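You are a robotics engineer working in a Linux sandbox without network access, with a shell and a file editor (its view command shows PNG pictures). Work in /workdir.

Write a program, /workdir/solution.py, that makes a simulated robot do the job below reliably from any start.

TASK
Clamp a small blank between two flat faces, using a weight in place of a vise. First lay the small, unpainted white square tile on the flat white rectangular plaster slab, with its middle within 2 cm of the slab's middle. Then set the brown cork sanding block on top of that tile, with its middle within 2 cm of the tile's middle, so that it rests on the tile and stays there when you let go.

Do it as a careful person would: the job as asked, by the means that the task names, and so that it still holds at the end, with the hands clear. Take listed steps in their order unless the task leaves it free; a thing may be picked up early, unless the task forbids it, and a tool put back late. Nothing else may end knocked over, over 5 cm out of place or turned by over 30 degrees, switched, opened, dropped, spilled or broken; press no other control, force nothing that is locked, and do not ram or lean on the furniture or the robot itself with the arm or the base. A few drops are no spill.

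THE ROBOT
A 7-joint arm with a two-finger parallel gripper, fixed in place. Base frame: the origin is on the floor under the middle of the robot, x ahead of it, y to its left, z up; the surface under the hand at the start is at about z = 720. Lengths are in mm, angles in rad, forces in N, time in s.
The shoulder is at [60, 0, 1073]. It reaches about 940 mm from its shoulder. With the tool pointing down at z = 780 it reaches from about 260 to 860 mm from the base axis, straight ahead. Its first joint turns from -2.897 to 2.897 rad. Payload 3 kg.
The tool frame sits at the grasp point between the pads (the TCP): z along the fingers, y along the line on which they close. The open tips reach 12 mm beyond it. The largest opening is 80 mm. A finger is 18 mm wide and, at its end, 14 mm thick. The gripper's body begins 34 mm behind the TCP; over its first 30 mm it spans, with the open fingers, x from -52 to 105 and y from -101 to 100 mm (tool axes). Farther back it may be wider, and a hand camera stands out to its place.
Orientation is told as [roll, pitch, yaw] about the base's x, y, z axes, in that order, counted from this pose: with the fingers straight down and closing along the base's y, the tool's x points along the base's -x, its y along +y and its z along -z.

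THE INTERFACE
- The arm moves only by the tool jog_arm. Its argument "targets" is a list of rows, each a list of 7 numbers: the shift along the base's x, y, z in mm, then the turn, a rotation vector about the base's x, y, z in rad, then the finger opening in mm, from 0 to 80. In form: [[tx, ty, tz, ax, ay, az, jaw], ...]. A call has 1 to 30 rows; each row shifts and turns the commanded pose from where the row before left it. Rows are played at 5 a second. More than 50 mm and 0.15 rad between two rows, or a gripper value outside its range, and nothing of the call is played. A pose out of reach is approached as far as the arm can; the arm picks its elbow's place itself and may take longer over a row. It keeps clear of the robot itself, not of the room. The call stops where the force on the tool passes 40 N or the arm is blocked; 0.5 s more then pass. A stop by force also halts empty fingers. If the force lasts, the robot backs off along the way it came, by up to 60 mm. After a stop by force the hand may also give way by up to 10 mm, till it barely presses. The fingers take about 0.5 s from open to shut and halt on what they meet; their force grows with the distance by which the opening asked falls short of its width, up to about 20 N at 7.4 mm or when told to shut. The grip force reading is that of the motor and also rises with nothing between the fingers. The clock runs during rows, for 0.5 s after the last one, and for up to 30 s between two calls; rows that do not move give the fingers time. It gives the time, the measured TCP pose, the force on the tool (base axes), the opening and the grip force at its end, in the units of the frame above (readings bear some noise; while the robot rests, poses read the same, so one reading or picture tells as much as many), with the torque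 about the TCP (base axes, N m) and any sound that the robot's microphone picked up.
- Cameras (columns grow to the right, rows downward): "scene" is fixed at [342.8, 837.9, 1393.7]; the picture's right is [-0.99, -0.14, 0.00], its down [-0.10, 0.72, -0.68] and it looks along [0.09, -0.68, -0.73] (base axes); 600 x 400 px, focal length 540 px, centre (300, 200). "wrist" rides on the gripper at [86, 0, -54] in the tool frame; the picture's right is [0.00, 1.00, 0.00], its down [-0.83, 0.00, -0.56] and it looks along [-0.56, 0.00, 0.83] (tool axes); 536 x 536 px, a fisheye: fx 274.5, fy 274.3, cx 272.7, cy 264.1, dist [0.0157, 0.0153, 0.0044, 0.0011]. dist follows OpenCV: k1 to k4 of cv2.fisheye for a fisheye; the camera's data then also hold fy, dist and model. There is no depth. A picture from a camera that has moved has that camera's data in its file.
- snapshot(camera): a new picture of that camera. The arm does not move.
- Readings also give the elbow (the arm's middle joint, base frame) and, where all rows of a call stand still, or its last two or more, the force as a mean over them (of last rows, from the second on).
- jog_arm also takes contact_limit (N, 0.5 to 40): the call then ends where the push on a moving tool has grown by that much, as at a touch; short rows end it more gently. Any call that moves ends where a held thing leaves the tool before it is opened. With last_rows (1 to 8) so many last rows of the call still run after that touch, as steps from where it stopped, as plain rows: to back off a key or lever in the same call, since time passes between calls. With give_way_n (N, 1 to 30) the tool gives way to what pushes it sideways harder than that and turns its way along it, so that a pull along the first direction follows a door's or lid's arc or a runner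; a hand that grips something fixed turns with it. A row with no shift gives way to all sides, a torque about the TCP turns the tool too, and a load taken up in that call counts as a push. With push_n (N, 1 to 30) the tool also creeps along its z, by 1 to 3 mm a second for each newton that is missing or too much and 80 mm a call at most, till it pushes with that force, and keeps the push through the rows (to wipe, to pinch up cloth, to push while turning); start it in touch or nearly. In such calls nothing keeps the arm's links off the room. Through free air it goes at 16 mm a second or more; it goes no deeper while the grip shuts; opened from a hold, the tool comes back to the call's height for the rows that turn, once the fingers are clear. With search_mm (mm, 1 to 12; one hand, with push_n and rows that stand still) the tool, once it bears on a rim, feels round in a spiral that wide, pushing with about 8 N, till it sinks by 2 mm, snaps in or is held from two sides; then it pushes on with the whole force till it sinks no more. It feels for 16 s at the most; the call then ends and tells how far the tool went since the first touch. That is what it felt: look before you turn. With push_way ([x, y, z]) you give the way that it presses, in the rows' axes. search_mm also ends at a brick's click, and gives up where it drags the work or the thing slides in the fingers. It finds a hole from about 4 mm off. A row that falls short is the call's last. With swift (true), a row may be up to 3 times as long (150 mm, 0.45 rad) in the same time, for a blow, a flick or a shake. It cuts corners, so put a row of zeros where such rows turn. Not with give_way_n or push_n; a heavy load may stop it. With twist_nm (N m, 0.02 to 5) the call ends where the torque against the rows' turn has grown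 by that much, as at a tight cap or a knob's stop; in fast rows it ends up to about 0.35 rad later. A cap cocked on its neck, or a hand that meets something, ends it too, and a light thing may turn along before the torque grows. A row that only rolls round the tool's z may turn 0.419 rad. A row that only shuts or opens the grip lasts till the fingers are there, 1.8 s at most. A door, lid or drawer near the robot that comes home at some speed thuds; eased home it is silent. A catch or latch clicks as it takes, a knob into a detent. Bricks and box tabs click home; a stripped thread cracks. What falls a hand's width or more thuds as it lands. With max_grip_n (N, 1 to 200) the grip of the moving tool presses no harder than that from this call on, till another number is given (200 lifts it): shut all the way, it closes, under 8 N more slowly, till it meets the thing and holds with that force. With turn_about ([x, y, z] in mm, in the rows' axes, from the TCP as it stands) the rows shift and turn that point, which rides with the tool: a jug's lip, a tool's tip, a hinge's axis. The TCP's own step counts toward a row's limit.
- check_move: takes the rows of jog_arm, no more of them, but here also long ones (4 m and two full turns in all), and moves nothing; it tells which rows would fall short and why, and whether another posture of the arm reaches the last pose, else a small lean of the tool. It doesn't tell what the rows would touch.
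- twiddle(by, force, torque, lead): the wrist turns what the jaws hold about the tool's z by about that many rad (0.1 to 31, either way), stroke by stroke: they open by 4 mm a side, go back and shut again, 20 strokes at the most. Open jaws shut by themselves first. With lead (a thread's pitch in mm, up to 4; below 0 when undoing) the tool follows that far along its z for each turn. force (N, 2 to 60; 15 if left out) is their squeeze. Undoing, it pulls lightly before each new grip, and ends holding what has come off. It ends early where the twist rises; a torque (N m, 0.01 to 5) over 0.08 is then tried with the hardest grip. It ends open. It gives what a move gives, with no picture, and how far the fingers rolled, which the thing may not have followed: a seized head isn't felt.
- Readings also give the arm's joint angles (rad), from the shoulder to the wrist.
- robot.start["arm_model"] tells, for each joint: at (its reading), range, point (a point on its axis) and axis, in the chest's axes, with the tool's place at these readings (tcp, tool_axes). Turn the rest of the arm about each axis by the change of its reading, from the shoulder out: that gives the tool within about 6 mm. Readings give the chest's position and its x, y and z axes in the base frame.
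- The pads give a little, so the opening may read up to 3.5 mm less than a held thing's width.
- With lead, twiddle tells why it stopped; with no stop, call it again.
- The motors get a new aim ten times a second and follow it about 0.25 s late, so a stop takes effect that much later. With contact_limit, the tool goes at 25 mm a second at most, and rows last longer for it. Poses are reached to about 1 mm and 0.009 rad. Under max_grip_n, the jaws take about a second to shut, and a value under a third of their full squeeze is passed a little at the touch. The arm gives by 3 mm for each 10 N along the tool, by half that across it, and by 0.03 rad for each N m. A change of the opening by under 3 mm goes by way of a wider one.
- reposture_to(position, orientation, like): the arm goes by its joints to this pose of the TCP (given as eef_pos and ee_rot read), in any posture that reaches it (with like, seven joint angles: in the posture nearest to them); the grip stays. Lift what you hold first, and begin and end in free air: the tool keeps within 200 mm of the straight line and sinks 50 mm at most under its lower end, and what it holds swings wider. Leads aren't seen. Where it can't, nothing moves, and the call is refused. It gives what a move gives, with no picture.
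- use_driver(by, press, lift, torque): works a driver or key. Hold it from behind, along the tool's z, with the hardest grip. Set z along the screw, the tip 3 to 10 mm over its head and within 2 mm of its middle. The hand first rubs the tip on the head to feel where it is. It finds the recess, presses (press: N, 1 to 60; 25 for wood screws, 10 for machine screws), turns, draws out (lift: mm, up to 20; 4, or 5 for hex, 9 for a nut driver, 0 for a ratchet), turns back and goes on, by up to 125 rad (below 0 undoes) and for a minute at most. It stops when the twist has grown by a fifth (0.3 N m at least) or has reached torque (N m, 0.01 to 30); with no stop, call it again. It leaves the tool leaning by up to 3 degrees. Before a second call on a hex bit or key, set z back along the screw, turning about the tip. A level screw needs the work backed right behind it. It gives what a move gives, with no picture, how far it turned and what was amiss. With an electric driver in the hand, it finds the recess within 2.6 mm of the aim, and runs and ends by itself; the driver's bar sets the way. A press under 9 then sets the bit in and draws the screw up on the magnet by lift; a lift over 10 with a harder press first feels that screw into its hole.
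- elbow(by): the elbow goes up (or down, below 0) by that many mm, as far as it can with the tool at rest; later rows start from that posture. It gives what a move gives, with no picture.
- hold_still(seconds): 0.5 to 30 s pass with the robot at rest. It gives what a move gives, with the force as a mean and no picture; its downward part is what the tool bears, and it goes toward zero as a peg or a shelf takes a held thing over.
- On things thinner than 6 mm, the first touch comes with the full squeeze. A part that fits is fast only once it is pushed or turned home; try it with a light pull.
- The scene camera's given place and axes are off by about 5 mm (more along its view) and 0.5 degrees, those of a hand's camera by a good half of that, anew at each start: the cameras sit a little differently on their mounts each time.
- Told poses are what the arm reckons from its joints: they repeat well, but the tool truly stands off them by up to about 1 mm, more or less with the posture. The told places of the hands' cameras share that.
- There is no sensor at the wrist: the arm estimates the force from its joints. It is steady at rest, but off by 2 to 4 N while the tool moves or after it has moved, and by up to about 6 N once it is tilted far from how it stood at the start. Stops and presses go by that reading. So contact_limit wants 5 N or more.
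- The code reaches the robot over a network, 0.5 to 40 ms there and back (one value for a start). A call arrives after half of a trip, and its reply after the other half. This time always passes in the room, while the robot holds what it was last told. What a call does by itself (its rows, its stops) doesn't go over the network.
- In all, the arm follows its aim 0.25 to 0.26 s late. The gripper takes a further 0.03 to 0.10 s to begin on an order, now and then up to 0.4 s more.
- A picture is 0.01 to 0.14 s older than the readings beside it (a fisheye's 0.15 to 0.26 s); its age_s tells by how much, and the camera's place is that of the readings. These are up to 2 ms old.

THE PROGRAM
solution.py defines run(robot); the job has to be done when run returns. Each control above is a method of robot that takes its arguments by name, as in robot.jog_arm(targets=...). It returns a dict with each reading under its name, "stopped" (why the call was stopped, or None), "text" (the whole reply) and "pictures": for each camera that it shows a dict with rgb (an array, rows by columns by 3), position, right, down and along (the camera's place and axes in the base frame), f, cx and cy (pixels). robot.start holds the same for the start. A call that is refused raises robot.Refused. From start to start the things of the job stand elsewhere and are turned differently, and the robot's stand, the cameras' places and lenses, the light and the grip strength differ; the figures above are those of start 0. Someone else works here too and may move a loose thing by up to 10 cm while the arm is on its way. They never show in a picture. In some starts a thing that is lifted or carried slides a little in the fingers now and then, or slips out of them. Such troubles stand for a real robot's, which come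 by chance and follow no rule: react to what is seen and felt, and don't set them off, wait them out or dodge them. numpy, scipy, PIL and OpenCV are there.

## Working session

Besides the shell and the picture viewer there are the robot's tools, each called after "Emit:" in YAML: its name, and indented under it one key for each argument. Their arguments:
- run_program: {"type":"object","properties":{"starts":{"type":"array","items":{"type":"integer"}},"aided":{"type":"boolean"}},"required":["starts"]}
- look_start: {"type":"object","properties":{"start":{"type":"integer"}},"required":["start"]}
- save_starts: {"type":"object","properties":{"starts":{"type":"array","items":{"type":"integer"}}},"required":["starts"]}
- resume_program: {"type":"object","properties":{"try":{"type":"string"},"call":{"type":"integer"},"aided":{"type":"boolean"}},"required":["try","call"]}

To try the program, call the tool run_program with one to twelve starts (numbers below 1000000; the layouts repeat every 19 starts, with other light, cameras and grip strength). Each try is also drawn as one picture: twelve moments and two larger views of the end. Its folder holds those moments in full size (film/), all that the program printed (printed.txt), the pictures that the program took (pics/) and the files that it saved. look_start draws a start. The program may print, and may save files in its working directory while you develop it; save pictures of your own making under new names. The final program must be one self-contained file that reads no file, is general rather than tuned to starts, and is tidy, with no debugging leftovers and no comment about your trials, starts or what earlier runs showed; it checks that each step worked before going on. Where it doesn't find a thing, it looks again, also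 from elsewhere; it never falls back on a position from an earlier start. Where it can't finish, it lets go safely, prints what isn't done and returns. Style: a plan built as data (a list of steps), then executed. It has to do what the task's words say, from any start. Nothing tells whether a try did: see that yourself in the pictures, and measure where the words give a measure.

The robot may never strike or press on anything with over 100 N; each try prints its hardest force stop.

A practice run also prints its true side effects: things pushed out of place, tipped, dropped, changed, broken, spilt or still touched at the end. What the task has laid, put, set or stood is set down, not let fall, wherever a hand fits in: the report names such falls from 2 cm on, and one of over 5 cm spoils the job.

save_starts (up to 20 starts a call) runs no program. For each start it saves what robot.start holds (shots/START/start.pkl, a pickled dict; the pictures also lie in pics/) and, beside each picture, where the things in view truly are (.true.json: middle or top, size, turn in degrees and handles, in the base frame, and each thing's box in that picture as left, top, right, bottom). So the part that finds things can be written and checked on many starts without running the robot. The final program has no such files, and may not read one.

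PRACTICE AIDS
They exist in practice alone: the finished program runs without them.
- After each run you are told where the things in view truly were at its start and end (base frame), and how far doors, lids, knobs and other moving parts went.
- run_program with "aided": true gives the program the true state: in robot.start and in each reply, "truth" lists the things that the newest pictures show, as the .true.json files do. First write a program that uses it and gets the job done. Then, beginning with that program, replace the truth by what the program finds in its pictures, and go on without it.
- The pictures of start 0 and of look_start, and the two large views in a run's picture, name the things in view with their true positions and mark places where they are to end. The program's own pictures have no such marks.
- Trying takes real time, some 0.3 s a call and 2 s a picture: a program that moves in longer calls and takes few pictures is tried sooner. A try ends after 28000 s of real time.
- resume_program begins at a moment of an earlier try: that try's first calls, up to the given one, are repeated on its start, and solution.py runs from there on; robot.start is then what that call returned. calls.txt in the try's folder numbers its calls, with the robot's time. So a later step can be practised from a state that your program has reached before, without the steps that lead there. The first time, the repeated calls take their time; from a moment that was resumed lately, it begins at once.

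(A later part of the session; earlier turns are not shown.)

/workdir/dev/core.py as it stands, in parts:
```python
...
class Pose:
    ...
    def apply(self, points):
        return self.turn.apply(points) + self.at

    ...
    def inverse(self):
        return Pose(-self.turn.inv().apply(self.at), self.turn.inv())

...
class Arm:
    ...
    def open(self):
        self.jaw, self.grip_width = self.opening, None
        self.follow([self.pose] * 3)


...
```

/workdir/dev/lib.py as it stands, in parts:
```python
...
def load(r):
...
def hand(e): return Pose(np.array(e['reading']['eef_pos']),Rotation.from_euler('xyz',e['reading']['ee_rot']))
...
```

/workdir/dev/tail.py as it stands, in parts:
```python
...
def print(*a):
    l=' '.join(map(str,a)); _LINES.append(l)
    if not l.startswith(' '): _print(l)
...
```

```bash
cd /workdir && cp dev/core.py solution.py && cp dev/core.py dev/core_013.py && python -m py_compile solution.py && grep -n "truth\|open(\|pickle" solution.py
```

```text
583:    def open(self):
940:        self.arm.open()
```

Emit:
run_program:
  starts: [100,101,102,103,104,105,106,107,108,109]

```text
start 100: the program ran to its end; ended at 92 s after 57 calls; force stops 0; side effects: none; picture: runs/013_start100/film.png
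truly, at the start (base frame, mm): blank tile middle [608.0, 206.0, 727.0], turned 117.0 degrees; plaster plaque middle [388.0, 295.0, 727.0], turned -163.0 degrees; sanding block middle [415.0, 78.0, 735.0], turned 125.0 degrees
truly, at the end (base frame, mm): plaster plaque middle [388.0, 295.0, 727.0], turned -163.0 degrees; sanding block middle [388.0, 292.0, 763.0], turned -164.0 degrees; casting tray middle [651.0, 56.0, 732.0], turned 45.0 degrees; paint pot cap middle [693.0, 509.0, 757.0], turned 45.0 degrees; paint pot middle [693.0, 509.0, 740.0], turned 45.0 degrees; blank dish middle [807.0, 196.0, 734.0], turned 51.0 degrees; paint pot cap middle [764.0, 530.0, 757.0], turned 75.0 degrees
Could not pick up the tile: the fingers closed to 0 mm, not on the tile's sides.
The tile rests on the slab, 4 mm from its middle.
The block rests on the tile, 0 mm from its middle.
Done: the tile is clamped between the slab and the block.

start 101: the program ran to its end; ended at 90 s after 47 calls; force stops 0; side effects: none; picture: runs/013_start101/film.png
truly, at the start (base frame, mm): blank tile middle [296.0, 768.0, 727.0], turned 95.0 degrees; plaster plaque middle [117.0, 773.0, 727.0], turned -17.0 degrees; sanding block middle [331.0, 428.0, 735.0], turned 170.0 degrees
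truly, at the end (base frame, mm): plaster plaque middle [117.0, 773.0, 727.0], turned -17.0 degrees; sanding block middle [113.0, 774.0, 763.0], turned 163.0 degrees; paint pot cap middle [230.0, 800.0, 757.0], turned 90.0 degrees; paint pot middle [230.0, 800.0, 740.0], turned 90.0 degrees; paint pot cap middle [264.0, 865.0, 757.0], turned 120.0 degrees; paint pot cap middle [210.0, 920.0, 757.0], turned 150.0 degrees; paint pot middle [264.0, 865.0, 740.0], turned 120.0 degrees; paint pot middle [210.0, 920.0, 740.0], turned 150.0 degrees; paint pot cap middle [250.0, 990.0, 757.0], turned -180.0 degrees; paint pot middle [250.0, 990.0, 740.0], turned -180.0 degrees; flattened carton middle [478.0, 869.0, 722.0], turned 90.0 degrees; blank dish middle [532.0, 659.0, 734.0], turned 96.0 degrees
The tile rests on the slab, 2 mm from its middle.
The block rests on the tile, 0 mm from its middle.
Done: the tile is clamped between the slab and the block.

start 102: the program ran to its end; ended at 107 s after 57 calls; force stops 0; side effects: none; picture: runs/013_start102/film.png
truly, at the start (base frame, mm): blank tile middle [555.0, 428.0, 727.0], turned 137.0 degrees; plaster plaque middle [588.0, 605.0, 727.0], turned -129.0 degrees; sanding block middle [401.0, 491.0, 735.0], turned 125.0 degrees; casting tray middle [651.0, 57.0, 732.0], turned 45.0 degrees
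truly, at the end (base frame, mm): plaster plaque middle [588.0, 605.0, 727.0], turned -129.0 degrees; sanding block middle [590.0, 604.0, 763.0], turned -129.0 degrees; paint pot cap middle [693.0, 509.0, 757.0], turned 45.0 degrees; paint pot middle [693.0, 509.0, 740.0], turned 45.0 degrees; paint pot cap middle [764.0, 608.0, 757.0], turned 105.0 degrees; paint pot cap middle [764.0, 530.0, 757.0], turned 75.0 degrees; paint pot middle [764.0, 608.0, 740.0], turned 105.0 degrees; paint pot middle [764.0, 530.0, 740.0], turned 75.0 degrees; flattened carton middle [917.0, 383.0, 722.0], turned 45.0 degrees; newspaper middle [954.0, 394.0, 726.0], its own corners [[921.0, 286.0, 724.0], [1066.0, 409.0, 722.0], [985.0, 504.0, 729.0], [868.0, 358.0, 756.0]], 94% lying open
The tile rests on the slab, 2 mm from its middle.
Could not pick up the block: the fingers closed to 0 mm, not on the block's sides.
The block rests on the tile, 2 mm from its middle.
Done: the tile is clamped between the slab and the block.

start 103: the program ran to its end; ended at 98 s after 57 calls; force stops 0; side effects: none; picture: runs/013_start103/film.png
truly, at the start (base frame, mm): blank tile middle [642.0, -308.0, 727.0], turned 110.0 degrees; plaster plaque middle [582.0, -56.0, 727.0], turned -24.0 degrees; sanding block middle [319.0, -186.0, 735.0], turned 80.0 degrees; casting tray middle [450.0, -470.0, 732.0], turned 0.0 degrees
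truly, at the end (base frame, mm): plaster plaque middle [582.0, -56.0, 727.0], turned -24.0 degrees; sanding block middle [580.0, -55.0, 763.0], turned 156.0 degrees; paint pot cap middle [800.0, -180.0, 757.0], turned 0.0 degrees; paint pot middle [800.0, -180.0, 740.0], turned 0.0 degrees; paint pot cap middle [865.0, -215.0, 757.0], turned 30.0 degrees; paint pot cap middle [920.0, -160.0, 757.0], turned 60.0 degrees
The tile rests on the slab, 5 mm from its middle.
Could not pick up the block: the fingers closed to 0 mm, not on the block's sides.
The block rests on the tile, 1 mm from its middle.
Done: the tile is clamped between the slab and the block.

start 104: the program ran to its end; ended at 293 s after 154 calls; force stops 0; side effects: none; picture: runs/013_start104/film.png
truly, at the start (base frame, mm): blank tile middle [559.0, 399.0, 727.0], turned -77.0 degrees; plaster plaque middle [685.0, 323.0, 727.0], turned 50.0 degrees; sanding block middle [445.0, 93.0, 735.0], turned 125.0 degrees
truly, at the end (base frame, mm): plaster plaque middle [685.0, 323.0, 727.0], turned 50.0 degrees; sanding block middle [695.0, 327.0, 763.0], turned 49.0 degrees; paint pot cap middle [728.0, 474.0, 757.0], turned 45.0 degrees; paint pot middle [728.0, 474.0, 740.0], turned 45.0 degrees; paint pot cap middle [799.0, 495.0, 757.0], turned 75.0 degrees; paint pot middle [799.0, 495.0, 740.0], turned 75.0 degrees; blank dish middle [843.0, 160.0, 734.0], turned 51.0 degrees; flattened carton middle [953.0, 347.0, 722.0], turned 45.0 degrees; paint pot cap middle [799.0, 573.0, 757.0], turned 105.0 degrees; paint pot middle [799.0, 573.0, 740.0], turned 105.0 degrees; newspaper middle [989.0, 358.0, 726.0], its own corners [[956.0, 250.0, 724.0], [1101.0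, 373.0, 722.0], [1021.0, 468.0, 729.0], [903.0, 322.0, 756.0]], 94% lying open; casting tray middle [686.0, 21.0, 732.0], turned 45.0 degrees; tissue middle [1003.0, 351.0, 725.0], its own corners [[981.0, 311.0, 725.0], [1045.0, 366.0, 724.0], [1024.0, 390.0, 725.0], [960.0, 335.0, 725.0]], 100% lying open; paint pot cap middle [877.0, 594.0, 757.0], turned 135.0 degrees; paint pot middle [877.0, 594.0, 740.0], turned 135.0 degrees; glue bottle cap middle [990.0, 549.0, 802.0], turned -165.0 degrees
Could not pick up the tile: the fingers closed to 0 mm, not on the tile's sides.
The tile rests on the slab, 1 mm from its middle.
Could not set the block on the tile: it slipped out of the fingers.
Could not set the block on the tile: it slipped out of the fingers.
Could not pick up the block: it slipped out of the fingers.
Could not pick up the block: it slipped out of the fingers.
Could not set the block on the tile: it slipped out of the fingers.
Could not pick up the block: it slipped out of the fingers.
The block rests on the tile, 1 mm from its middle.
Done: the tile is clamped between the slab and the block.

start 105: the program ran to its end; ended at 110 s after 61 calls; force stops 0; side effects: none; picture: runs/013_start105/film.png
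truly, at the start (base frame, mm): blank tile middle [574.0, 441.0, 727.0], turned -127.0 degrees; plaster plaque middle [578.0, 184.0, 727.0], turned -93.0 degrees; sanding block middle [390.0, 454.0, 735.0], turned 125.0 degrees; casting tray middle [721.0, 56.0, 732.0], turned 45.0 degrees
truly, at the end (base frame, mm): plaster plaque middle [578.0, 184.0, 727.0], turned -93.0 degrees; sanding block middle [577.0, 185.0, 763.0], turned 87.0 degrees; casting tray middle [721.0, 56.0, 732.0], turned 45.0 degrees; blank dish middle [878.0, 196.0, 734.0], turned 51.0 degrees; paint pot cap middle [764.0, 509.0, 757.0], turned 45.0 degrees; paint pot middle [764.0, 509.0, 740.0], turned 45.0 degrees; paint pot cap middle [834.0, 530.0, 757.0], turned 75.0 degrees; paint pot middle [834.0, 530.0, 740.0], turned 75.0 degrees
The tile rests on the slab, 4 mm from its middle.
Could not pick up the block: it slipped out of the fingers.
The block rests on the tile, 2 mm from its middle.
Done: the tile is clamped between the slab and the block.

start 106: the program ran to its end; ended at 120 s after 72 calls; force stops 0; side effects: none; picture: runs/013_start106/film.png
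truly, at the start (base frame, mm): blank tile middle [564.0, 266.0, 727.0], turned 142.0 degrees; plaster plaque middle [588.0, 449.0, 727.0], turned 159.0 degrees; sanding block middle [450.0, 180.0, 735.0], turned 125.0 degrees
truly, at the end (base frame, mm): plaster plaque middle [588.0, 449.0, 727.0], turned 159.0 degrees; sanding block middle [586.0, 451.0, 763.0], turned 159.0 degrees; paint pot cap middle [693.0, 509.0, 757.0], turned 45.0 degrees; paint pot middle [693.0, 509.0, 740.0], turned 45.0 degrees; paint pot cap middle [764.0, 530.0, 757.0], turned 75.0 degrees; paint pot middle [764.0, 530.0, 740.0], turned 75.0 degrees; paint pot cap middle [764.0, 608.0, 757.0], turned 105.0 degrees; paint pot middle [764.0, 608.0, 740.0], turned 105.0 degrees; paint pot cap middle [842.0, 629.0, 757.0], turned 135.0 degrees; paint pot middle [842.0, 629.0, 740.0], turned 135.0 degrees; flattened carton middle [917.0, 382.0, 722.0], turned 45.0 degrees; blank dish middle [807.0, 196.0, 734.0], turned 51.0 degrees; newspaper middle [954.0, 394.0, 726.0], its own corners [[921.0, 286.0, 724.0], [1066.0, 408.0, 722.0], [985.0, 503.0, 729.0], [868.0, 358.0, 756.0]], 94% lying open; glue bottle cap middle [955.0, 585.0, 802.0], turned -165.0 degrees; glue bottle middle [955.0, 585.0, 761.0], turned -165.0 degrees; tissue middle [967.0, 386.0, 725.0], its own corners [[946.0, 346.0, 725.0], [1010.0, 402.0, 724.0], [989.0, 426.0, 725.0], [925.0, 370.0, 725.0]], 100% lying open
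Could not pick up the tile: the fingers closed to 0 mm, not on the tile's sides.
The tile rests on the slab, 2 mm from its middle.
Could not pick up the block: it slipped out of the fingers.
The block rests on the tile, 5 mm from its middle.
Done: the tile is clamped between the slab and the block.

start 107: the program ran to its end; ended at 78 s after 46 calls; force stops 0; side effects: none; picture: runs/013_start107/film.png
truly, at the start (base frame, mm): blank tile middle [579.0, 391.0, 727.0], turned 155.0 degrees; plaster plaque middle [697.0, 316.0, 727.0], turned 133.0 degrees; sanding block middle [459.0, 43.0, 735.0], turned 125.0 degrees
truly, at the end (base frame, mm): plaster plaque middle [697.0, 316.0, 727.0], turned 133.0 degrees; sanding block middle [696.0, 315.0, 763.0], turned 133.0 degrees; paint pot cap middle [728.0, 474.0, 757.0], turned 45.0 degrees; paint pot middle [728.0, 474.0, 740.0], turned 45.0 degrees; paint pot cap middle [799.0, 495.0, 757.0], turned 75.0 degrees; paint pot middle [799.0, 495.0, 740.0], turned 75.0 degrees; blank dish middle [843.0, 160.0, 734.0], turned 51.0 degrees; flattened carton middle [953.0, 347.0, 722.0], turned 45.0 degrees; paint pot cap middle [799.0, 573.0, 757.0], turned 105.0 degrees; paint pot middle [799.0, 573.0, 740.0], turned 105.0 degrees; casting tray middle [686.0, 21.0, 732.0], turned 45.0 degrees; newspaper middle [989.0, 358.0, 726.0], its own corners [[956.0, 250.0, 724.0], [1101.0, 373.0, 722.0], [1021.0, 468.0, 729.0], [903.0, 322.0, 756.0]], 94% lying open; tissue middle [1003.0, 351.0, 725.0], its own corners [[981.0, 311.0, 725.0], [1045.0, 366.0, 724.0], [1024.0, 390.0, 725.0], [960.0, 335.0, 725.0]], 100% lying open; paint pot middle [877.0, 594.0, 740.0], turned 135.0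 degrees; glue bottle middle [990.0, 549.0, 761.0], turned -165.0 degrees; bubble wrap middle [1083.0, 315.0, 724.0], its own corners [[1059.0, 265.0, 739.0], [1123.0, 341.0, 735.0], [1104.0, 364.0, 738.0], [1041.0, 289.0, 735.0]], 90% lying open
The tile rests on the slab, 3 mm from its middle.
The block rests on the tile, 1 mm from its middle.
Done: the tile is clamped between the slab and the block.

start 108: the program ran to its end; ended at 81 s after 46 calls; force stops 0; side effects: none; picture: runs/013_start108/film.png
truly, at the start (base frame, mm): blank tile middle [598.0, 215.0, 727.0], turned -113.0 degrees; plaster plaque middle [569.0, 505.0, 727.0], turned -56.0 degrees; sanding block middle [725.0, 327.0, 735.0], turned 125.0 degrees
truly, at the end (base frame, mm): plaster plaque middle [569.0, 505.0, 727.0], turned -56.0 degrees; sanding block middle [568.0, 505.0, 763.0], turned 124.0 degrees; paint pot cap middle [728.0, 474.0, 757.0], turned 45.0 degrees; paint pot middle [728.0, 474.0, 740.0], turned 45.0 degrees; paint pot cap middle [799.0, 495.0, 757.0], turned 75.0 degrees; paint pot middle [799.0, 495.0, 740.0], turned 75.0 degrees; paint pot cap middle [799.0, 573.0, 757.0], turned 105.0 degrees; paint pot middle [799.0, 573.0, 740.0], turned 105.0 degrees; paint pot middle [877.0, 594.0, 740.0], turned 135.0 degrees
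The tile rests on the slab, 1 mm from its middle.
The block rests on the tile, 1 mm from its middle.
Done: the tile is clamped between the slab and the block.

start 109: the program ran to its end; ended at 98 s after 58 calls; force stops 0; side effects: none; picture: runs/013_start109/film.png
truly, at the start (base frame, mm): blank tile middle [560.0, 362.0, 727.0], turned -28.0 degrees; plaster plaque middle [442.0, 401.0, 727.0], turned 31.0 degrees; sanding block middle [354.0, 281.0, 735.0], turned 125.0 degrees
truly, at the end (base frame, mm): plaster plaque middle [442.0, 401.0, 727.0], turned 31.0 degrees; sanding block middle [441.0, 397.0, 763.0], turned 31.0 degrees; paint pot cap middle [764.0, 509.0, 757.0], turned 45.0 degrees; paint pot middle [764.0, 509.0, 740.0], turned 45.0 degrees; paint pot cap middle [834.0, 530.0, 757.0], turned 75.0 degrees; paint pot middle [834.0, 530.0, 740.0], turned 75.0 degrees
The tile rests on the slab, 2 mm from its middle.
Could not pick up the block: the fingers closed to 0 mm, not on the block's sides.
The block rests on the tile, 1 mm from its middle.
Done: the tile is clamped between the slab and the block.
```

View /workdir/runs/013_start104/film.png

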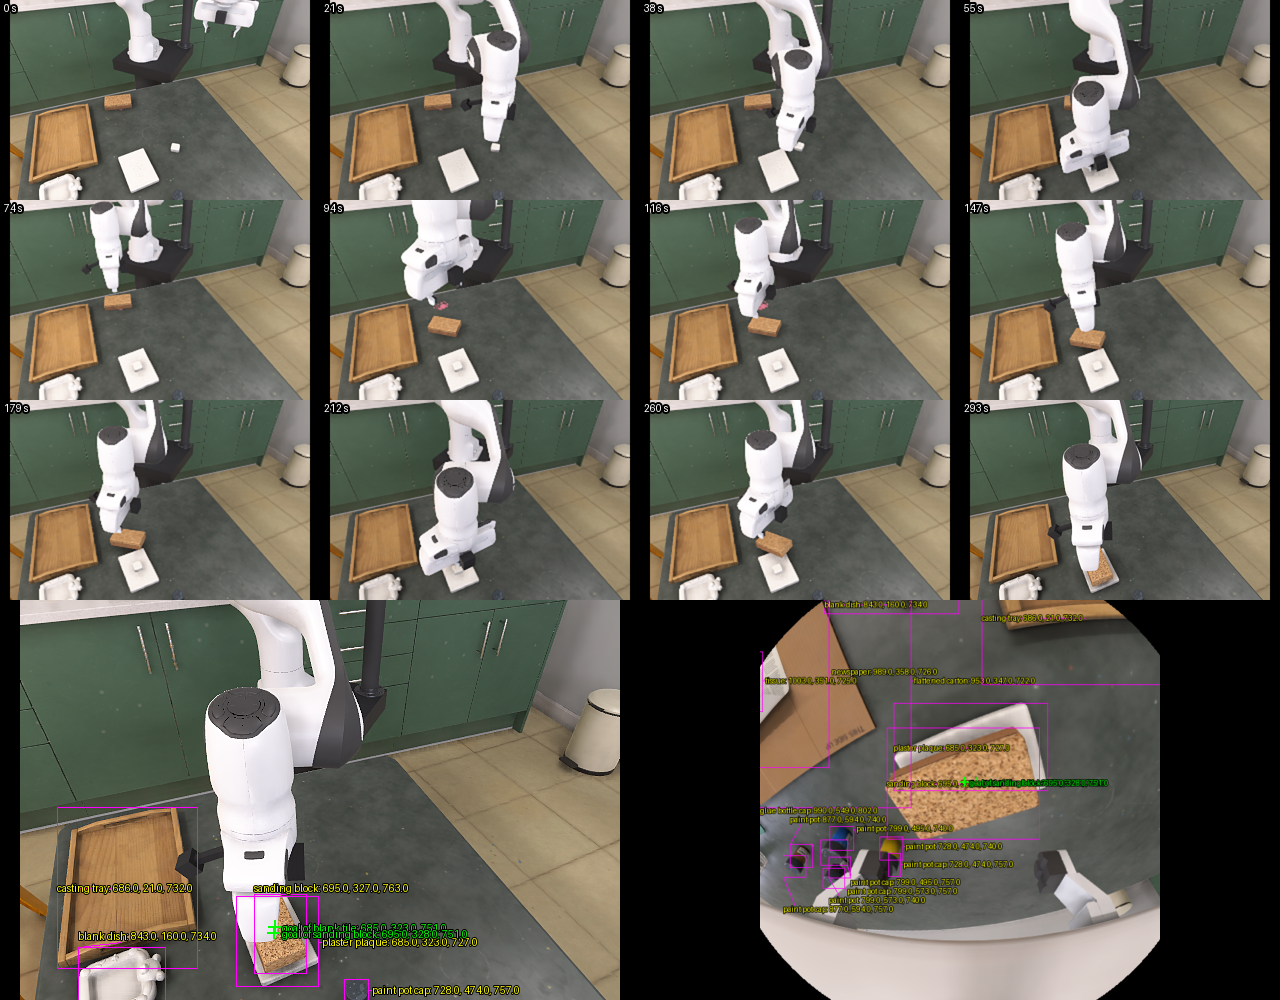

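```bash
cd /workdir && python - <<'E'
import sys; sys.path.insert(0,'dev')
from lib import *
import re
for r in [x.split('/')[1] for x in sorted(glob.glob('runs/00[5689]*')+glob.glob('runs/012*'))]:
    tr=open(f'runs/{r}/trace.txt').read()
    slips=len(re.findall('the held thing',tr))
    E=[e for e in load(r).values() if e['holding']=='block' and e['where']=='pick/look/snapshot']
    if E: print(r,'slips',slips,'grip N',[e['reading']['grasp_force'] for e in E][:4],'w',E[0]['reading']['width'],'held',[np.round(e['held'][0]).tolist() for e in E][:2])
E
```

```text
005_start10 slips 0 grip N [22.0] w 61.6 held [[-0.0, 1.0, -6.0]]
005_start11 slips 0 grip N [35.6] w 61.6 held [[-0.0, -0.0, -5.0]]
005_start12 slips 1 grip N [41.1] w 61.6 held [[0.0, -0.0, -6.0]]
005_start14 slips 2 grip N [33.9, 33.8, 33.5] w 61.5 held [[0.0, 0.0, -6.0], [-0.0, 0.0, -5.0]]
005_start16 slips 0 grip N [24.2] w 61.6 held [[0.0, -0.0, -5.0]]
005_start17 slips 0 grip N [30.2] w 61.6 held [[-1.0, 0.0, -5.0]]
005_start3 slips 0 grip N [36.1] w 61.4 held [[0.0, -0.0, -4.0]]
005_start4 slips 0 grip N [35.6] w 61.5 held [[0.0, -0.0, -4.0]]
005_start5 slips 0 grip N [28.7] w 61.6 held [[-0.0, 0.0, -4.0]]
005_start7 slips 0 grip N [40.3] w 61.6 held [[1.0, -1.0, -6.0]]
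005_start9 slips 1 grip N [36.4, 35.8] w 61.5 held [[0.0, -0.0, -5.0], [0.0, -1.0, -6.0]]
006_start1 slips 0 grip N [24.0] w 61.7 held [[-0.0, -1.0, -6.0]]
006_start12 slips 0 grip N [40.8] w 61.6 held [[0.0, -0.0, -6.0]]
006_start13 slips 0 grip N [32.9] w 61.6 held [[-0.0, 0.0, -4.0]]
006_start18 slips 0 grip N [28.6] w 61.6 held [[-0.0, -0.0, -6.0]]
006_start19 slips 0 grip N [24.2] w 61.8 held [[1.0, 0.0, -6.0]]
006_start20 slips 1 grip N [33.8, 33.7] w 61.6 held [[-0.0, -0.0, -6.0], [-0.0, -0.0, -6.0]]
006_start22 slips 0 grip N [23.6] w 61.8 held [[0.0, -0.0, -5.0]]
006_start23 slips 0 grip N [35.2] w 61.5 held [[0.0, -1.0, -5.0]]
006_start24 slips 0 grip N [40.9] w 61.5 held [[1.0, 0.0, -5.0]]
006_start25 slips 0 grip N [24.2] w 61.6 held [[-0.0, -0.0, -6.0]]
006_start26 slips 0 grip N [22.4] w 61.7 held [[1.0, 0.0, -6.0]]
008_start27 slips 0 grip N [23.9, 24.4] w 61.6 held [[-0.0, -1.0, -4.0], [-0.0, -1.0, -4.0]]
008_start28 slips 3 grip N [34.0, 33.6, 34.4, 33.7] w 61.5 held [[0.0, 0.0, -5.0], [-0.0, 0.0, -5.0]]
008_start29 slips 3 grip N [35.6, 35.6, 36.1, 36.2] w 61.6 held [[0.0, 0.0, -5.0], [-0.0, -0.0, -6.0]]
008_start30 slips 0 grip N [24.4, 24.9] w 61.6 held [[-0.0, 1.0, -6.0], [0.0, 0.0, -5.0]]
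008_start31 slips 0 grip N [24.8, 25.1] w 61.7 held [[0.0, 0.0, -6.0], [0.0, 1.0, -4.0]]
008_start32 slips 0 grip N [25.9, 26.1] w 61.6 held [[-0.0, 0.0, -5.0], [-0.0, 0.0, -6.0]]
009_start33 slips 0 grip N [26.2] w 61.6 held [[-0.0, -0.0, -5.0]]
009_start35 slips 1 grip N [36.9, 36.8] w 61.5 held [[1.0, 1.0, -6.0], [1.0, 0.0, -6.0]]
009_start36 slips 0 grip N [42.1] w 61.6 held [[-0.0, 0.0, -6.0]]
009_start37 slips 0 grip N [33.2] w 61.6 held [[0.0, -0.0, -4.0]]
009_start38 slips 0 grip N [32.3] w 61.6 held [[1.0, -0.0, -5.0]]
009_start39 slips 0 grip N [35.6] w 61.6 held [[0.0, 0.0, -5.0]]
012_start41 slips 0 grip N [26.8] w 61.8 held [[0.0, -0.0, -4.0]]
012_start42 slips 0 grip N [29.4] w 61.6 held [[0.0, 1.0, -5.0]]
012_start43 slips 0 grip N [22.0] w 61.7 held [[1.0, 1.0, -6.0]]
012_start44 slips 0 grip N [38.1] w 61.4 held [[-0.0, -0.0, -5.0]]
012_start45 slips 0 grip N [29.5] w 61.6 held [[2.0, 0.0, -6.0]]
012_start46 slips 0 grip N [25.0] w 61.7 held [[-0.0, 1.0, -6.0]]
012_start47 slips 0 grip N [40.4] w 61.6 held [[-0.0, 0.0, -5.0]]
012_start48 slips 0 grip N [23.8] w 61.6 held [[-0.0, -0.0, -6.0]]
```

```bash
cd /workdir && python - <<'E'
import sys; sys.path.insert(0,'dev')
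from lib import *
import re
rows=[]
for r in [x.split('/')[1] for x in sorted(glob.glob('runs/00[5689]*')+glob.glob('runs/012*'))]:
    tr=open(f'runs/{r}/trace.txt').read(); slips=len(re.findall('the held thing',tr))
    seq=[]
    for n,e in load(r).items():
        if e['holding']=='block':
            t=[t for t in e['truth'] if t['name']=='sanding block']
            if not t: continue
            d=hand(e).inverse().apply(np.array(t[0]['centre'],float))
            seq.append((e['where'].split('/')[1][:4] if 'place' in e['where'] else 'PICK',round(e['reading']['t'],1),round(d[2],1),t[0]['tilt'],e['reading']['grasp_force']))
    if seq: rows.append((seq[0][4],r,slips,' '.join(f'{a}@{b:.0f}:{c}/{d}' for a,b,c,d,_ in seq[:7])))
for x in sorted(rows): print(*x)
E
grep -h -o "stopped in row.*" runs/013_start104/calls.txt | head -3; sed -n 1,3p runs/013_start104/calls.txt
```

```text
22.0 005_start10 0 PICK@80:-5.9/0 aim@86:-6.0/1 seat@94:-6.0/0
22.0 012_start43 0 PICK@253:-5.8/0 _a@258:-6.0/0 seat@267:-6.1/0
22.4 006_start26 0 PICK@66:-5.8/0 aim@73:-5.2/1 seat@81:-5.3/0
23.6 006_start22 0 PICK@62:-4.8/0 aim@68:-5.1/0 seat@76:-4.3/1
23.8 012_start48 0 PICK@102:-6.4/0 _a@107:-6.4/0 seat@115:-6.7/0
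23.9 008_start27 0 PICK@80:-4.1/0 PICK@109:-3.5/14 _a@113:-3.4/5 seat@122:-3.7/3
24.0 006_start1 0 PICK@76:-6.1/0 aim@81:-5.7/0 seat@89:-6.3/0
24.2 005_start16 0 PICK@62:-5.2/0 aim@66:-4.8/0 seat@75:-5.5/0
24.2 006_start19 0 PICK@73:-5.5/0 aim@79:-5.3/0 seat@87:-5.0/1
24.2 006_start25 0 PICK@62:-5.6/0 aim@70:-6.1/0 seat@78:-5.4/1
24.4 008_start30 0 PICK@64:-6.1/0 PICK@95:-4.6/9 _a@99:-4.3/1 seat@109:-5.0/0
24.8 008_start31 0 PICK@64:-5.6/0 PICK@92:-4.4/13 _a@96:-5.2/13 seat@104:-4.7/13
25.0 012_start46 0 PICK@294:-5.6/0 _a@299:-5.8/0 seat@308:-6.0/0
25.9 008_start32 0 PICK@68:-5.5/0 PICK@95:-6.9/11 _a@98:-6.7/1 seat@107:-7.2/1
26.2 009_start33 0 PICK@147:-5.3/0 _a@153:-5.1/1 seat@163:-5.0/1
26.8 012_start41 0 PICK@110:-4.4/0 _a@115:-4.4/0 seat@125:-4.4/0
28.6 006_start18 0 PICK@57:-6.3/0 aim@62:-6.5/0 seat@70:-6.0/1
28.7 005_start5 0 PICK@76:-4.5/0 aim@81:-4.4/1 seat@89:-3.7/1
29.4 012_start42 0 PICK@127:-4.7/0 _a@131:-4.3/0 seat@141:-5.1/0
29.5 012_start45 0 PICK@127:-4.8/0 _a@134:-4.8/1 seat@144:-4.2/1
30.2 005_start17 0 PICK@69:-5.1/0 aim@75:-5.0/0 seat@83:-5.1/0
32.3 009_start38 0 PICK@102:-5.3/0 _a@108:-5.4/0 seat@118:-5.8/0
32.9 006_start13 0 PICK@81:-4.4/0 aim@86:-4.2/0 seat@94:-3.7/0
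33.2 009_start37 0 PICK@123:-3.7/0 _a@128:-3.4/0 seat@137:-3.4/1
33.8 006_start20 1 PICK@86:-6.1/0 PICK@101:-5.6/0 aim@106:-5.0/1 seat@115:-6.0/0
33.9 005_start14 2 PICK@73:-5.9/0 PICK@88:-5.3/0 PICK@103:-5.4/0 aim@110:-6.0/1 seat@118:-5.3/1
34.0 008_start28 3 PICK@77:-5.5/0 PICK@101:-5.5/0 _a@107:-5.2/0 _a@111:-5.4/0 PICK@184:-4.3/0 PICK@210:-5.3/0 PICK@241:-5.7/0
35.2 006_start23 0 PICK@56:-5.1/0 aim@60:-5.5/0 seat@69:-5.5/0
35.6 005_start11 0 PICK@74:-5.0/0 aim@80:-5.3/1 seat@88:-5.8/0
35.6 005_start4 0 PICK@70:-4.4/0 aim@75:-4.2/0 seat@83:-4.8/0
35.6 008_start29 3 PICK@56:-5.0/0 PICK@80:-6.0/0 PICK@105:-5.1/0 PICK@134:-7.2/12 PICK@157:-7.1/11 _a@160:-7.2/9 seat@169:-6.6/8
35.6 009_start39 0 PICK@119:-5.4/0 _a@124:-6.0/0 seat@133:-5.2/1
36.1 005_start3 0 PICK@59:-4.5/0 aim@65:-4.7/0 seat@73:-3.8/1
36.4 005_start9 1 PICK@58:-5.2/0 PICK@74:-6.1/0 aim@80:-5.8/0 seat@88:-5.6/1
36.9 009_start35 1 PICK@110:-6.0/0 PICK@140:-6.5/0 _a@145:-6.5/1 seat@154:-5.8/0
38.1 012_start44 0 PICK@108:-4.7/0 _a@114:-4.9/0 seat@124:-4.6/1
40.3 005_start7 0 PICK@69:-5.9/0 aim@76:-5.5/0 seat@84:-6.4/0
40.4 012_start47 0 PICK@60:-5.4/0 _a@67:-5.0/1 seat@75:-5.9/0
40.8 006_start12 0 PICK@62:-6.0/0 aim@68:-6.5/1 seat@76:-6.0/1
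40.9 006_start24 0 PICK@60:-4.6/0 aim@65:-4.6/1 seat@73:-4.9/0
41.1 005_start12 1 PICK@61:-5.7/0
42.1 009_start36 0 PICK@109:-6.2/0 _a@115:-5.9/0 seat@125:-5.5/0
1 8.6 s jog_arm
2 8.6 s snapshot
3 13.7 s jog_arm
```

Emit:
run_program:
  starts: [110,111,112,113,114,115,116,117,118,119,120,121]

```text
start 110: the program ran to its end; ended at 91 s after 47 calls; force stops 0; side effects: none; picture: runs/014_start110/film.png
truly, at the start (base frame, mm): blank tile middle [681.0, 398.0, 727.0], turned 37.0 degrees; plaster plaque middle [655.0, 561.0, 727.0], turned 48.0 degrees; sanding block middle [296.0, 326.0, 735.0], turned 125.0 degrees; casting tray middle [686.0, 21.0, 732.0], turned 45.0 degrees
truly, at the end (base frame, mm): plaster plaque middle [655.0, 561.0, 727.0], turned 48.0 degrees; sanding block middle [659.0, 559.0, 763.0], turned -132.0 degrees; paint pot cap middle [728.0, 474.0, 757.0], turned 45.0 degrees; paint pot middle [728.0, 474.0, 740.0], turned 45.0 degrees; paint pot cap middle [799.0, 495.0, 757.0], turned 75.0 degrees; paint pot cap middle [799.0, 573.0, 757.0], turned 105.0 degrees; paint pot middle [799.0, 495.0, 740.0], turned 75.0 degrees; paint pot middle [799.0, 573.0, 740.0], turned 105.0 degrees; flattened carton middle [952.0, 347.0, 722.0], turned 45.0 degrees; newspaper middle [989.0, 359.0, 726.0], its own corners [[956.0, 251.0, 724.0], [1101.0, 373.0, 722.0], [1021.0, 468.0, 729.0], [903.0, 323.0, 756.0]], 94% lying open; blank dish middle [843.0, 160.0, 734.0], turned 51.0 degrees
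The tile rests on the slab, 6 mm from its middle.
The block rests on the tile, 1 mm from its middle.
Done: the tile is clamped between the slab and the block.

start 111: the program ran to its end; ended at 74 s after 46 calls; force stops 0; side effects: none; picture: runs/014_start111/film.png
truly, at the start (base frame, mm): blank tile middle [721.0, 412.0, 727.0], turned -19.0 degrees; plaster plaque middle [591.0, 484.0, 727.0], turned 130.0 degrees; sanding block middle [473.0, 292.0, 735.0], turned 125.0 degrees
truly, at the end (base frame, mm): plaster plaque middle [591.0, 484.0, 727.0], turned 130.0 degrees; sanding block middle [595.0, 484.0, 763.0], turned 129.0 degrees; paint pot cap middle [764.0, 438.0, 757.0], turned 45.0 degrees; paint pot middle [764.0, 438.0, 740.0], turned 45.0 degrees; paint pot cap middle [834.0, 460.0, 757.0], turned 75.0 degrees; paint pot cap middle [834.0, 537.0, 757.0], turned 105.0 degrees; paint pot middle [834.0, 460.0, 740.0], turned 75.0 degrees; paint pot middle [834.0, 537.0, 740.0], turned 105.0 degrees; flattened carton middle [988.0, 312.0, 722.0], turned 45.0 degrees
The tile rests on the slab, 3 mm from its middle.
The block rests on the tile, 1 mm from its middle.
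Done: the tile is clamped between the slab and the block.

start 112: the program ran to its end; ended at 88 s after 47 calls; force stops 0; side effects: none; picture: runs/014_start112/film.png
truly, at the start (base frame, mm): blank tile middle [832.0, 225.0, 727.0], turned 93.0 degrees; plaster plaque middle [660.0, 308.0, 727.0], turned -144.0 degrees; sanding block middle [555.0, 503.0, 735.0], turned 125.0 degrees
truly, at the end (base frame, mm): plaster plaque middle [660.0, 308.0, 727.0], turned -144.0 degrees; sanding block middle [658.0, 307.0, 763.0], turned 36.0 degrees; paint pot cap middle [799.0, 474.0, 757.0], turned 45.0 degrees; paint pot middle [799.0, 474.0, 740.0], turned 45.0 degrees; paint pot cap middle [870.0, 495.0, 757.0], turned 75.0 degrees; paint pot middle [870.0, 495.0, 740.0], turned 75.0 degrees; blank dish middle [913.0, 160.0, 734.0], turned 51.0 degrees; casting tray middle [757.0, 21.0, 732.0], turned 45.0 degrees; paint pot cap middle [870.0, 573.0, 757.0], turned 105.0 degrees; paint pot middle [870.0, 573.0, 740.0], turned 105.0 degrees; flattened carton middle [1023.0, 347.0, 722.0], turned 45.0 degrees; paint pot cap middle [948.0, 594.0, 757.0], turned 135.0 degrees; paint pot middle [948.0, 594.0, 740.0], turned 135.0 degrees; newspaper middle [1060.0, 359.0, 726.0], its own corners [[1027.0, 251.0, 724.0], [1172.0, 373.0, 722.0], [1091.0, 468.0, 729.0], [974.0, 323.0, 756.0]], 94% lying open; tissue middle [1073.0, 351.0, 725.0], its own corners [[1052.0, 311.0, 725.0], [1116.0, 367.0, 724.0], [1095.0, 391.0, 725.0], [1031.0, 335.0, 725.0]], 100% lying open
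The tile rests on the slab, 3 mm from its middle.
The block rests on the tile, 1 mm from its middle.
Done: the tile is clamped between the slab and the block.

start 113: the program ran to its end; ended at 82 s after 47 calls; force stops 0; side effects: none; picture: runs/014_start113/film.png
truly, at the start (base frame, mm): blank tile middle [730.0, 254.0, 727.0], turned 105.0 degrees; plaster plaque middle [495.0, 447.0, 727.0], turned 173.0 degrees; sanding block middle [637.0, 221.0, 735.0], turned 125.0 degrees
truly, at the end (base frame, mm): plaster plaque middle [495.0, 447.0, 727.0], turned 173.0 degrees; sanding block middle [492.0, 443.0, 763.0], turned 173.0 degrees; paint pot cap middle [764.0, 509.0, 757.0], turned 45.0 degrees
The tile rests on the slab, 5 mm from its middle.
The block rests on the tile, 1 mm from its middle.
Done: the tile is clamped between the slab and the block.

start 114: the program ran to its end; ended at 80 s after 47 calls; force stops 0; side effects: none; picture: runs/014_start114/film.png
truly, at the start (base frame, mm): blank tile middle [680.0, 281.0, 727.0], turned -138.0 degrees; plaster plaque middle [550.0, 447.0, 727.0], turned 38.0 degrees; sanding block middle [373.0, 305.0, 735.0], turned 125.0 degrees
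truly, at the end (base frame, mm): plaster plaque middle [550.0, 448.0, 727.0], turned 38.0 degrees; sanding block middle [551.0, 449.0, 763.0], turned -142.0 degrees; paint pot cap middle [693.0, 509.0, 757.0], turned 45.0 degrees; paint pot middle [693.0, 509.0, 740.0], turned 45.0 degrees; blank dish middle [807.0, 196.0, 734.0], turned 51.0 degrees; flattened carton middle [917.0, 382.0, 722.0], turned 45.0 degrees; casting tray middle [651.0, 56.0, 732.0], turned 45.0 degrees
The tile rests on the slab, 3 mm from its middle.
The block rests on the tile, 0 mm from its middle.
Done: the tile is clamped between the slab and the block.

start 115: the program ran to its end; ended at 74 s after 46 calls; force stops 0; side effects: none; picture: runs/014_start115/film.png
truly, at the start (base frame, mm): blank tile middle [781.0, 255.0, 727.0], turned -59.0 degrees; plaster plaque middle [577.0, 400.0, 727.0], turned -31.0 degrees; sanding block middle [385.0, 233.0, 735.0], turned 125.0 degrees
truly, at the end (base frame, mm): plaster plaque middle [577.0, 400.0, 727.0], turned -31.0 degrees; sanding block middle [575.0, 401.0, 763.0], turned 149.0 degrees; paint pot cap middle [728.0, 474.0, 757.0], turned 45.0 degrees; paint pot middle [728.0, 474.0, 740.0], turned 45.0 degrees; paint pot cap middle [799.0, 495.0, 757.0], turned 75.0 degrees; paint pot middle [799.0, 495.0, 740.0], turned 75.0 degrees; paint pot cap middle [799.0, 573.0, 757.0], turned 105.0 degrees; paint pot middle [799.0, 573.0, 740.0], turned 105.0 degrees; paint pot cap middle [877.0, 594.0, 757.0], turned 135.0 degrees; paint pot middle [877.0, 594.0, 740.0], turned 135.0 degrees; blank dish middle [843.0, 160.0, 734.0], turned 51.0 degrees; flattened carton middle [953.0, 347.0, 722.0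], turned 45.0 degrees; casting tray middle [686.0, 21.0, 732.0], turned 45.0 degrees; newspaper middle [989.0, 358.0, 726.0], its own corners [[956.0, 250.0, 724.0], [1101.0, 373.0, 722.0], [1021.0, 468.0, 729.0], [903.0, 322.0, 756.0]], 94% lying open; glue bottle cap middle [990.0, 549.0, 802.0], turned -165.0 degrees; tissue middle [1003.0, 351.0, 725.0], its own corners [[981.0, 311.0, 725.0], [1045.0, 366.0, 724.0], [1024.0, 390.0, 725.0], [960.0, 335.0, 725.0]], 100% lying open
The tile rests on the slab, 1 mm from its middle.
The block rests on the tile, 1 mm from its middle.
Done: the tile is clamped between the slab and the block.

start 116: the program ran to its end; ended at 131 s after 74 calls; force stops 0; side effects: none; picture: runs/014_start116/film.png
truly, at the start (base frame, mm): blank tile middle [404.0, -148.0, 727.0], turned -87.0 degrees; plaster plaque middle [645.0, -67.0, 727.0], turned -112.0 degrees; sanding block middle [510.0, -157.0, 735.0], turned 80.0 degrees; casting tray middle [450.0, -470.0, 732.0], turned 0.0 degrees; paint pot cap middle [800.0, -180.0, 757.0], turned 0.0 degrees; blank dish middle [659.0, -482.0, 734.0], turned 6.0 degrees
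truly, at the end (base frame, mm): plaster plaque middle [645.0, -67.0, 727.0], turned -112.0 degrees; sanding block middle [642.0, -68.0, 763.0], turned 68.0 degrees; paint pot cap middle [800.0, -180.0, 757.0], turned 0.0 degrees; paint pot middle [800.0, -180.0, 740.0], turned 0.0 degrees; paint pot cap middle [865.0, -215.0, 757.0], turned 30.0 degrees; paint pot middle [865.0, -215.0, 740.0], turned 30.0 degrees; paint pot cap middle [920.0, -160.0, 757.0], turned 60.0 degrees; paint pot middle [920.0, -160.0, 740.0], turned 60.0 degrees; paint pot cap middle [990.0, -200.0, 757.0], turned 90.0 degrees; paint pot middle [990.0, -200.0, 740.0], turned 90.0 degrees; blank dish middle [659.0, -482.0, 734.0], turned 6.0 degrees; flattened carton middle [869.0, -428.0, 722.0], turned 0.0 degrees
The tile rests on the slab, 3 mm from its middle.
Could not pick up the block: it slipped out of the fingers.
Could not pick up the block: it slipped out of the fingers.
The block rests on the tile, 6 mm from its middle.
Done: the tile is clamped between the slab and the block.

start 117: the program ran to its end; ended at 98 s after 58 calls; force stops 0; side effects: none; picture: runs/014_start117/film.png
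truly, at the start (base frame, mm): blank tile middle [511.0, 71.0, 727.0], turned 170.0 degrees; plaster plaque middle [723.0, 311.0, 727.0], turned 60.0 degrees; sanding block middle [443.0, 289.0, 735.0], turned 125.0 degrees; casting tray middle [721.0, -14.0, 732.0], turned 45.0 degrees
truly, at the end (base frame, mm): plaster plaque middle [723.0, 311.0, 727.0], turned 60.0 degrees; sanding block middle [722.0, 314.0, 763.0], turned 120.0 degrees; paint pot cap middle [764.0, 438.0, 757.0], turned 45.0 degrees; paint pot middle [764.0, 438.0, 740.0], turned 45.0 degrees; paint pot cap middle [834.0, 459.0, 757.0], turned 75.0 degrees; paint pot middle [834.0, 459.0, 740.0], turned 75.0 degrees; paint pot cap middle [835.0, 537.0, 757.0], turned 105.0 degrees; blank dish middle [878.0, 125.0, 734.0], turned 51.0 degrees; paint pot middle [835.0, 537.0, 740.0], turned 105.0 degrees; flattened carton middle [988.0, 312.0, 722.0], turned 45.0 degrees; newspaper middle [1025.0, 323.0, 726.0], its own corners [[991.0, 215.0, 724.0], [1136.0, 338.0, 722.0], [1056.0, 433.0, 729.0], [938.0, 287.0, 756.0]], 94% lying open; paint pot middle [912.0, 558.0, 740.0], turned 135.0 degrees; tissue middle [1038.0, 315.0, 725.0], its own corners [[1017.0, 275.0, 725.0], [1081.0, 331.0, 724.0], [1060.0, 355.0, 725.0], [996.0, 299.0, 725.0]], 100% lying open; casting tray middle [721.0, -14.0, 732.0], turned 45.0 degrees; glue bottle middle [1025.0, 514.0, 761.0], turned -165.0 degrees; bubble wrap middle [1118.0, 280.0, 724.0], its own corners [[1094.0, 230.0, 739.0], [1158.0, 306.0, 735.0], [1140.0, 329.0, 738.0], [1076.0, 254.0, 735.0]], 90% lying open
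The tile rests on the slab, 3 mm from its middle.
Could not pick up the block: the fingers closed to 0 mm, not on the block's sides.
The block rests on the tile, 2 mm from its middle.
Done: the tile is clamped between the slab and the block.

start 118: the program ran to its end; ended at 91 s after 57 calls; force stops 0; side effects: none; picture: runs/014_start118/film.png
truly, at the start (base frame, mm): blank tile middle [439.0, 224.0, 727.0], turned 33.0 degrees; plaster plaque middle [555.0, 351.0, 727.0], turned -118.0 degrees; sanding block middle [514.0, 518.0, 735.0], turned 125.0 degrees
truly, at the end (base frame, mm): plaster plaque middle [555.0, 351.0, 727.0], turned -118.0 degrees; sanding block middle [556.0, 351.0, 763.0], turned 62.0 degrees; paint pot cap middle [693.0, 509.0, 757.0], turned 45.0 degrees; paint pot middle [693.0, 509.0, 740.0], turned 45.0 degrees; paint pot cap middle [764.0, 530.0, 757.0], turned 75.0 degrees; paint pot middle [764.0, 530.0, 740.0], turned 75.0 degrees; blank dish middle [807.0, 196.0, 734.0], turned 51.0 degrees; casting tray middle [651.0, 57.0, 732.0], turned 45.0 degrees; paint pot cap middle [764.0, 608.0, 757.0], turned 105.0 degrees; paint pot middle [764.0, 608.0, 740.0], turned 105.0 degrees; flattened carton middle [917.0, 383.0, 722.0], turned 45.0 degrees; paint pot cap middle [841.0, 629.0, 757.0], turned 135.0 degrees; paint pot middle [841.0, 629.0, 740.0], turned 135.0 degrees; newspaper middle [954.0, 394.0, 726.0], its own corners [[921.0, 286.0, 724.0], [1066.0, 409.0, 722.0], [985.0, 504.0, 729.0], [868.0, 358.0, 756.0]], 94% lying open; tissue middle [967.0, 386.0, 725.0], its own corners [[946.0, 346.0, 725.0], [1010.0, 402.0, 724.0], [989.0, 426.0, 725.0], [925.0, 370.0, 725.0]],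 100% lying open
Could not pick up the tile: the fingers closed to 0 mm, not on the tile's sides.
The tile rests on the slab, 2 mm from its middle.
The block rests on the tile, 1 mm from its middle.
Done: the tile is clamped between the slab and the block.

start 119: the program ran to its end; ended at 93 s after 57 calls; force stops 0; side effects: none; picture: runs/014_start119/film.png
truly, at the start (base frame, mm): blank tile middle [608.0, 206.0, 727.0], turned 117.0 degrees; plaster plaque middle [387.0, 296.0, 727.0], turned -163.0 degrees; sanding block middle [415.0, 78.0, 735.0], turned 125.0 degrees; casting tray middle [651.0, 57.0, 732.0], turned 45.0 degrees
truly, at the end (base frame, mm): plaster plaque middle [388.0, 296.0, 727.0], turned -163.0 degrees; sanding block middle [387.0, 299.0, 763.0], turned -163.0 degrees; casting tray middle [651.0, 57.0, 732.0], turned 45.0 degrees
Could not pick up the tile: the fingers closed to 0 mm, not on the tile's sides.
The tile rests on the slab, 4 mm from its middle.
The block rests on the tile, 1 mm from its middle.
Done: the tile is clamped between the slab and the block.

start 120: the program ran to its end; ended at 154 s after 85 calls; force stops 0; side effects: none; picture: runs/014_start120/film.png
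truly, at the start (base frame, mm): blank tile middle [296.0, 768.0, 727.0], turned 95.0 degrees; plaster plaque middle [117.0, 773.0, 727.0], turned -17.0 degrees; sanding block middle [331.0, 428.0, 735.0], turned 170.0 degrees; casting tray middle [520.0, 450.0, 732.0], turned 90.0 degrees
truly, at the end (base frame, mm): plaster plaque middle [117.0, 773.0, 727.0], turned -17.0 degrees; sanding block middle [115.0, 773.0, 763.0], turned -167.0 degrees; paint pot cap middle [230.0, 800.0, 757.0], turned 90.0 degrees; paint pot middle [230.0, 800.0, 740.0], turned 90.0 degrees; paint pot cap middle [265.0, 865.0, 757.0], turned 120.0 degrees; paint pot cap middle [210.0, 920.0, 757.0], turned 150.0 degrees; paint pot middle [265.0, 865.0, 740.0], turned 120.0 degrees; paint pot middle [210.0, 920.0, 740.0], turned 150.0 degrees; paint pot cap middle [250.0, 990.0, 757.0], turned -180.0 degrees; paint pot middle [250.0, 990.0, 740.0], turned -180.0 degrees; glue bottle cap middle [361.0, 1039.0, 802.0], turned -120.0 degrees; glue bottle middle [361.0, 1039.0, 761.0], turned -120.0 degrees; flattened carton middle [478.0, 869.0, 722.0], turned 90.0 degrees; paint pot cap middle [382.0, 1074.0, 763.0], turned -170.0 degrees; newspaper middle [496.0, 903.0, 726.0], its own corners [[548.0, 803.0, 724.0], [564.0, 993.0, 722.0], [440.0, 1003.0, 729.0], [460.0, 817.0, 756.0]], 94% lying open; blank dish middle [532.0, 659.0, 734.0], turned 96.0 degrees
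Could not pick up the tile: the fingers closed to 0 mm, not on the tile's sides.
The tile rests on the slab, 3 mm from its middle.
Could not pick up the block: it slipped out of the fingers.
Could not pick up the block: it slipped out of the fingers.
The block rests on the tile, 2 mm from its middle.
Done: the tile is clamped between the slab and the block.

start 121: the program ran to its end; ended at 123 s after 61 calls; force stops 0; side effects: none; picture: runs/014_start121/film.png
truly, at the start (base frame, mm): blank tile middle [555.0, 428.0, 727.0], turned 137.0 degrees; plaster plaque middle [588.0, 605.0, 727.0], turned -129.0 degrees; sanding block middle [401.0, 491.0, 735.0], turned 125.0 degrees
truly, at the end (base frame, mm): plaster plaque middle [588.0, 605.0, 727.0], turned -129.0 degrees; sanding block middle [588.0, 607.0, 763.0], turned -129.0 degrees; paint pot cap middle [693.0, 509.0, 757.0], turned 45.0 degrees; paint pot middle [693.0, 509.0, 740.0], turned 45.0 degrees; paint pot cap middle [764.0, 608.0, 757.0], turned 105.0 degrees; paint pot cap middle [764.0, 530.0, 757.0], turned 75.0 degrees; paint pot middle [764.0, 608.0, 740.0], turned 105.0 degrees; paint pot middle [764.0, 530.0, 740.0], turned 75.0 degrees; flattened carton middle [917.0, 383.0, 722.0], turned 45.0 degrees
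Could not pick up the tile: the fingers closed to 0 mm, not on the tile's sides.
The tile rests on the slab, 2 mm from its middle.
The block rests on the tile, 0 mm from its middle.
Done: the tile is clamped between the slab and the block.
```

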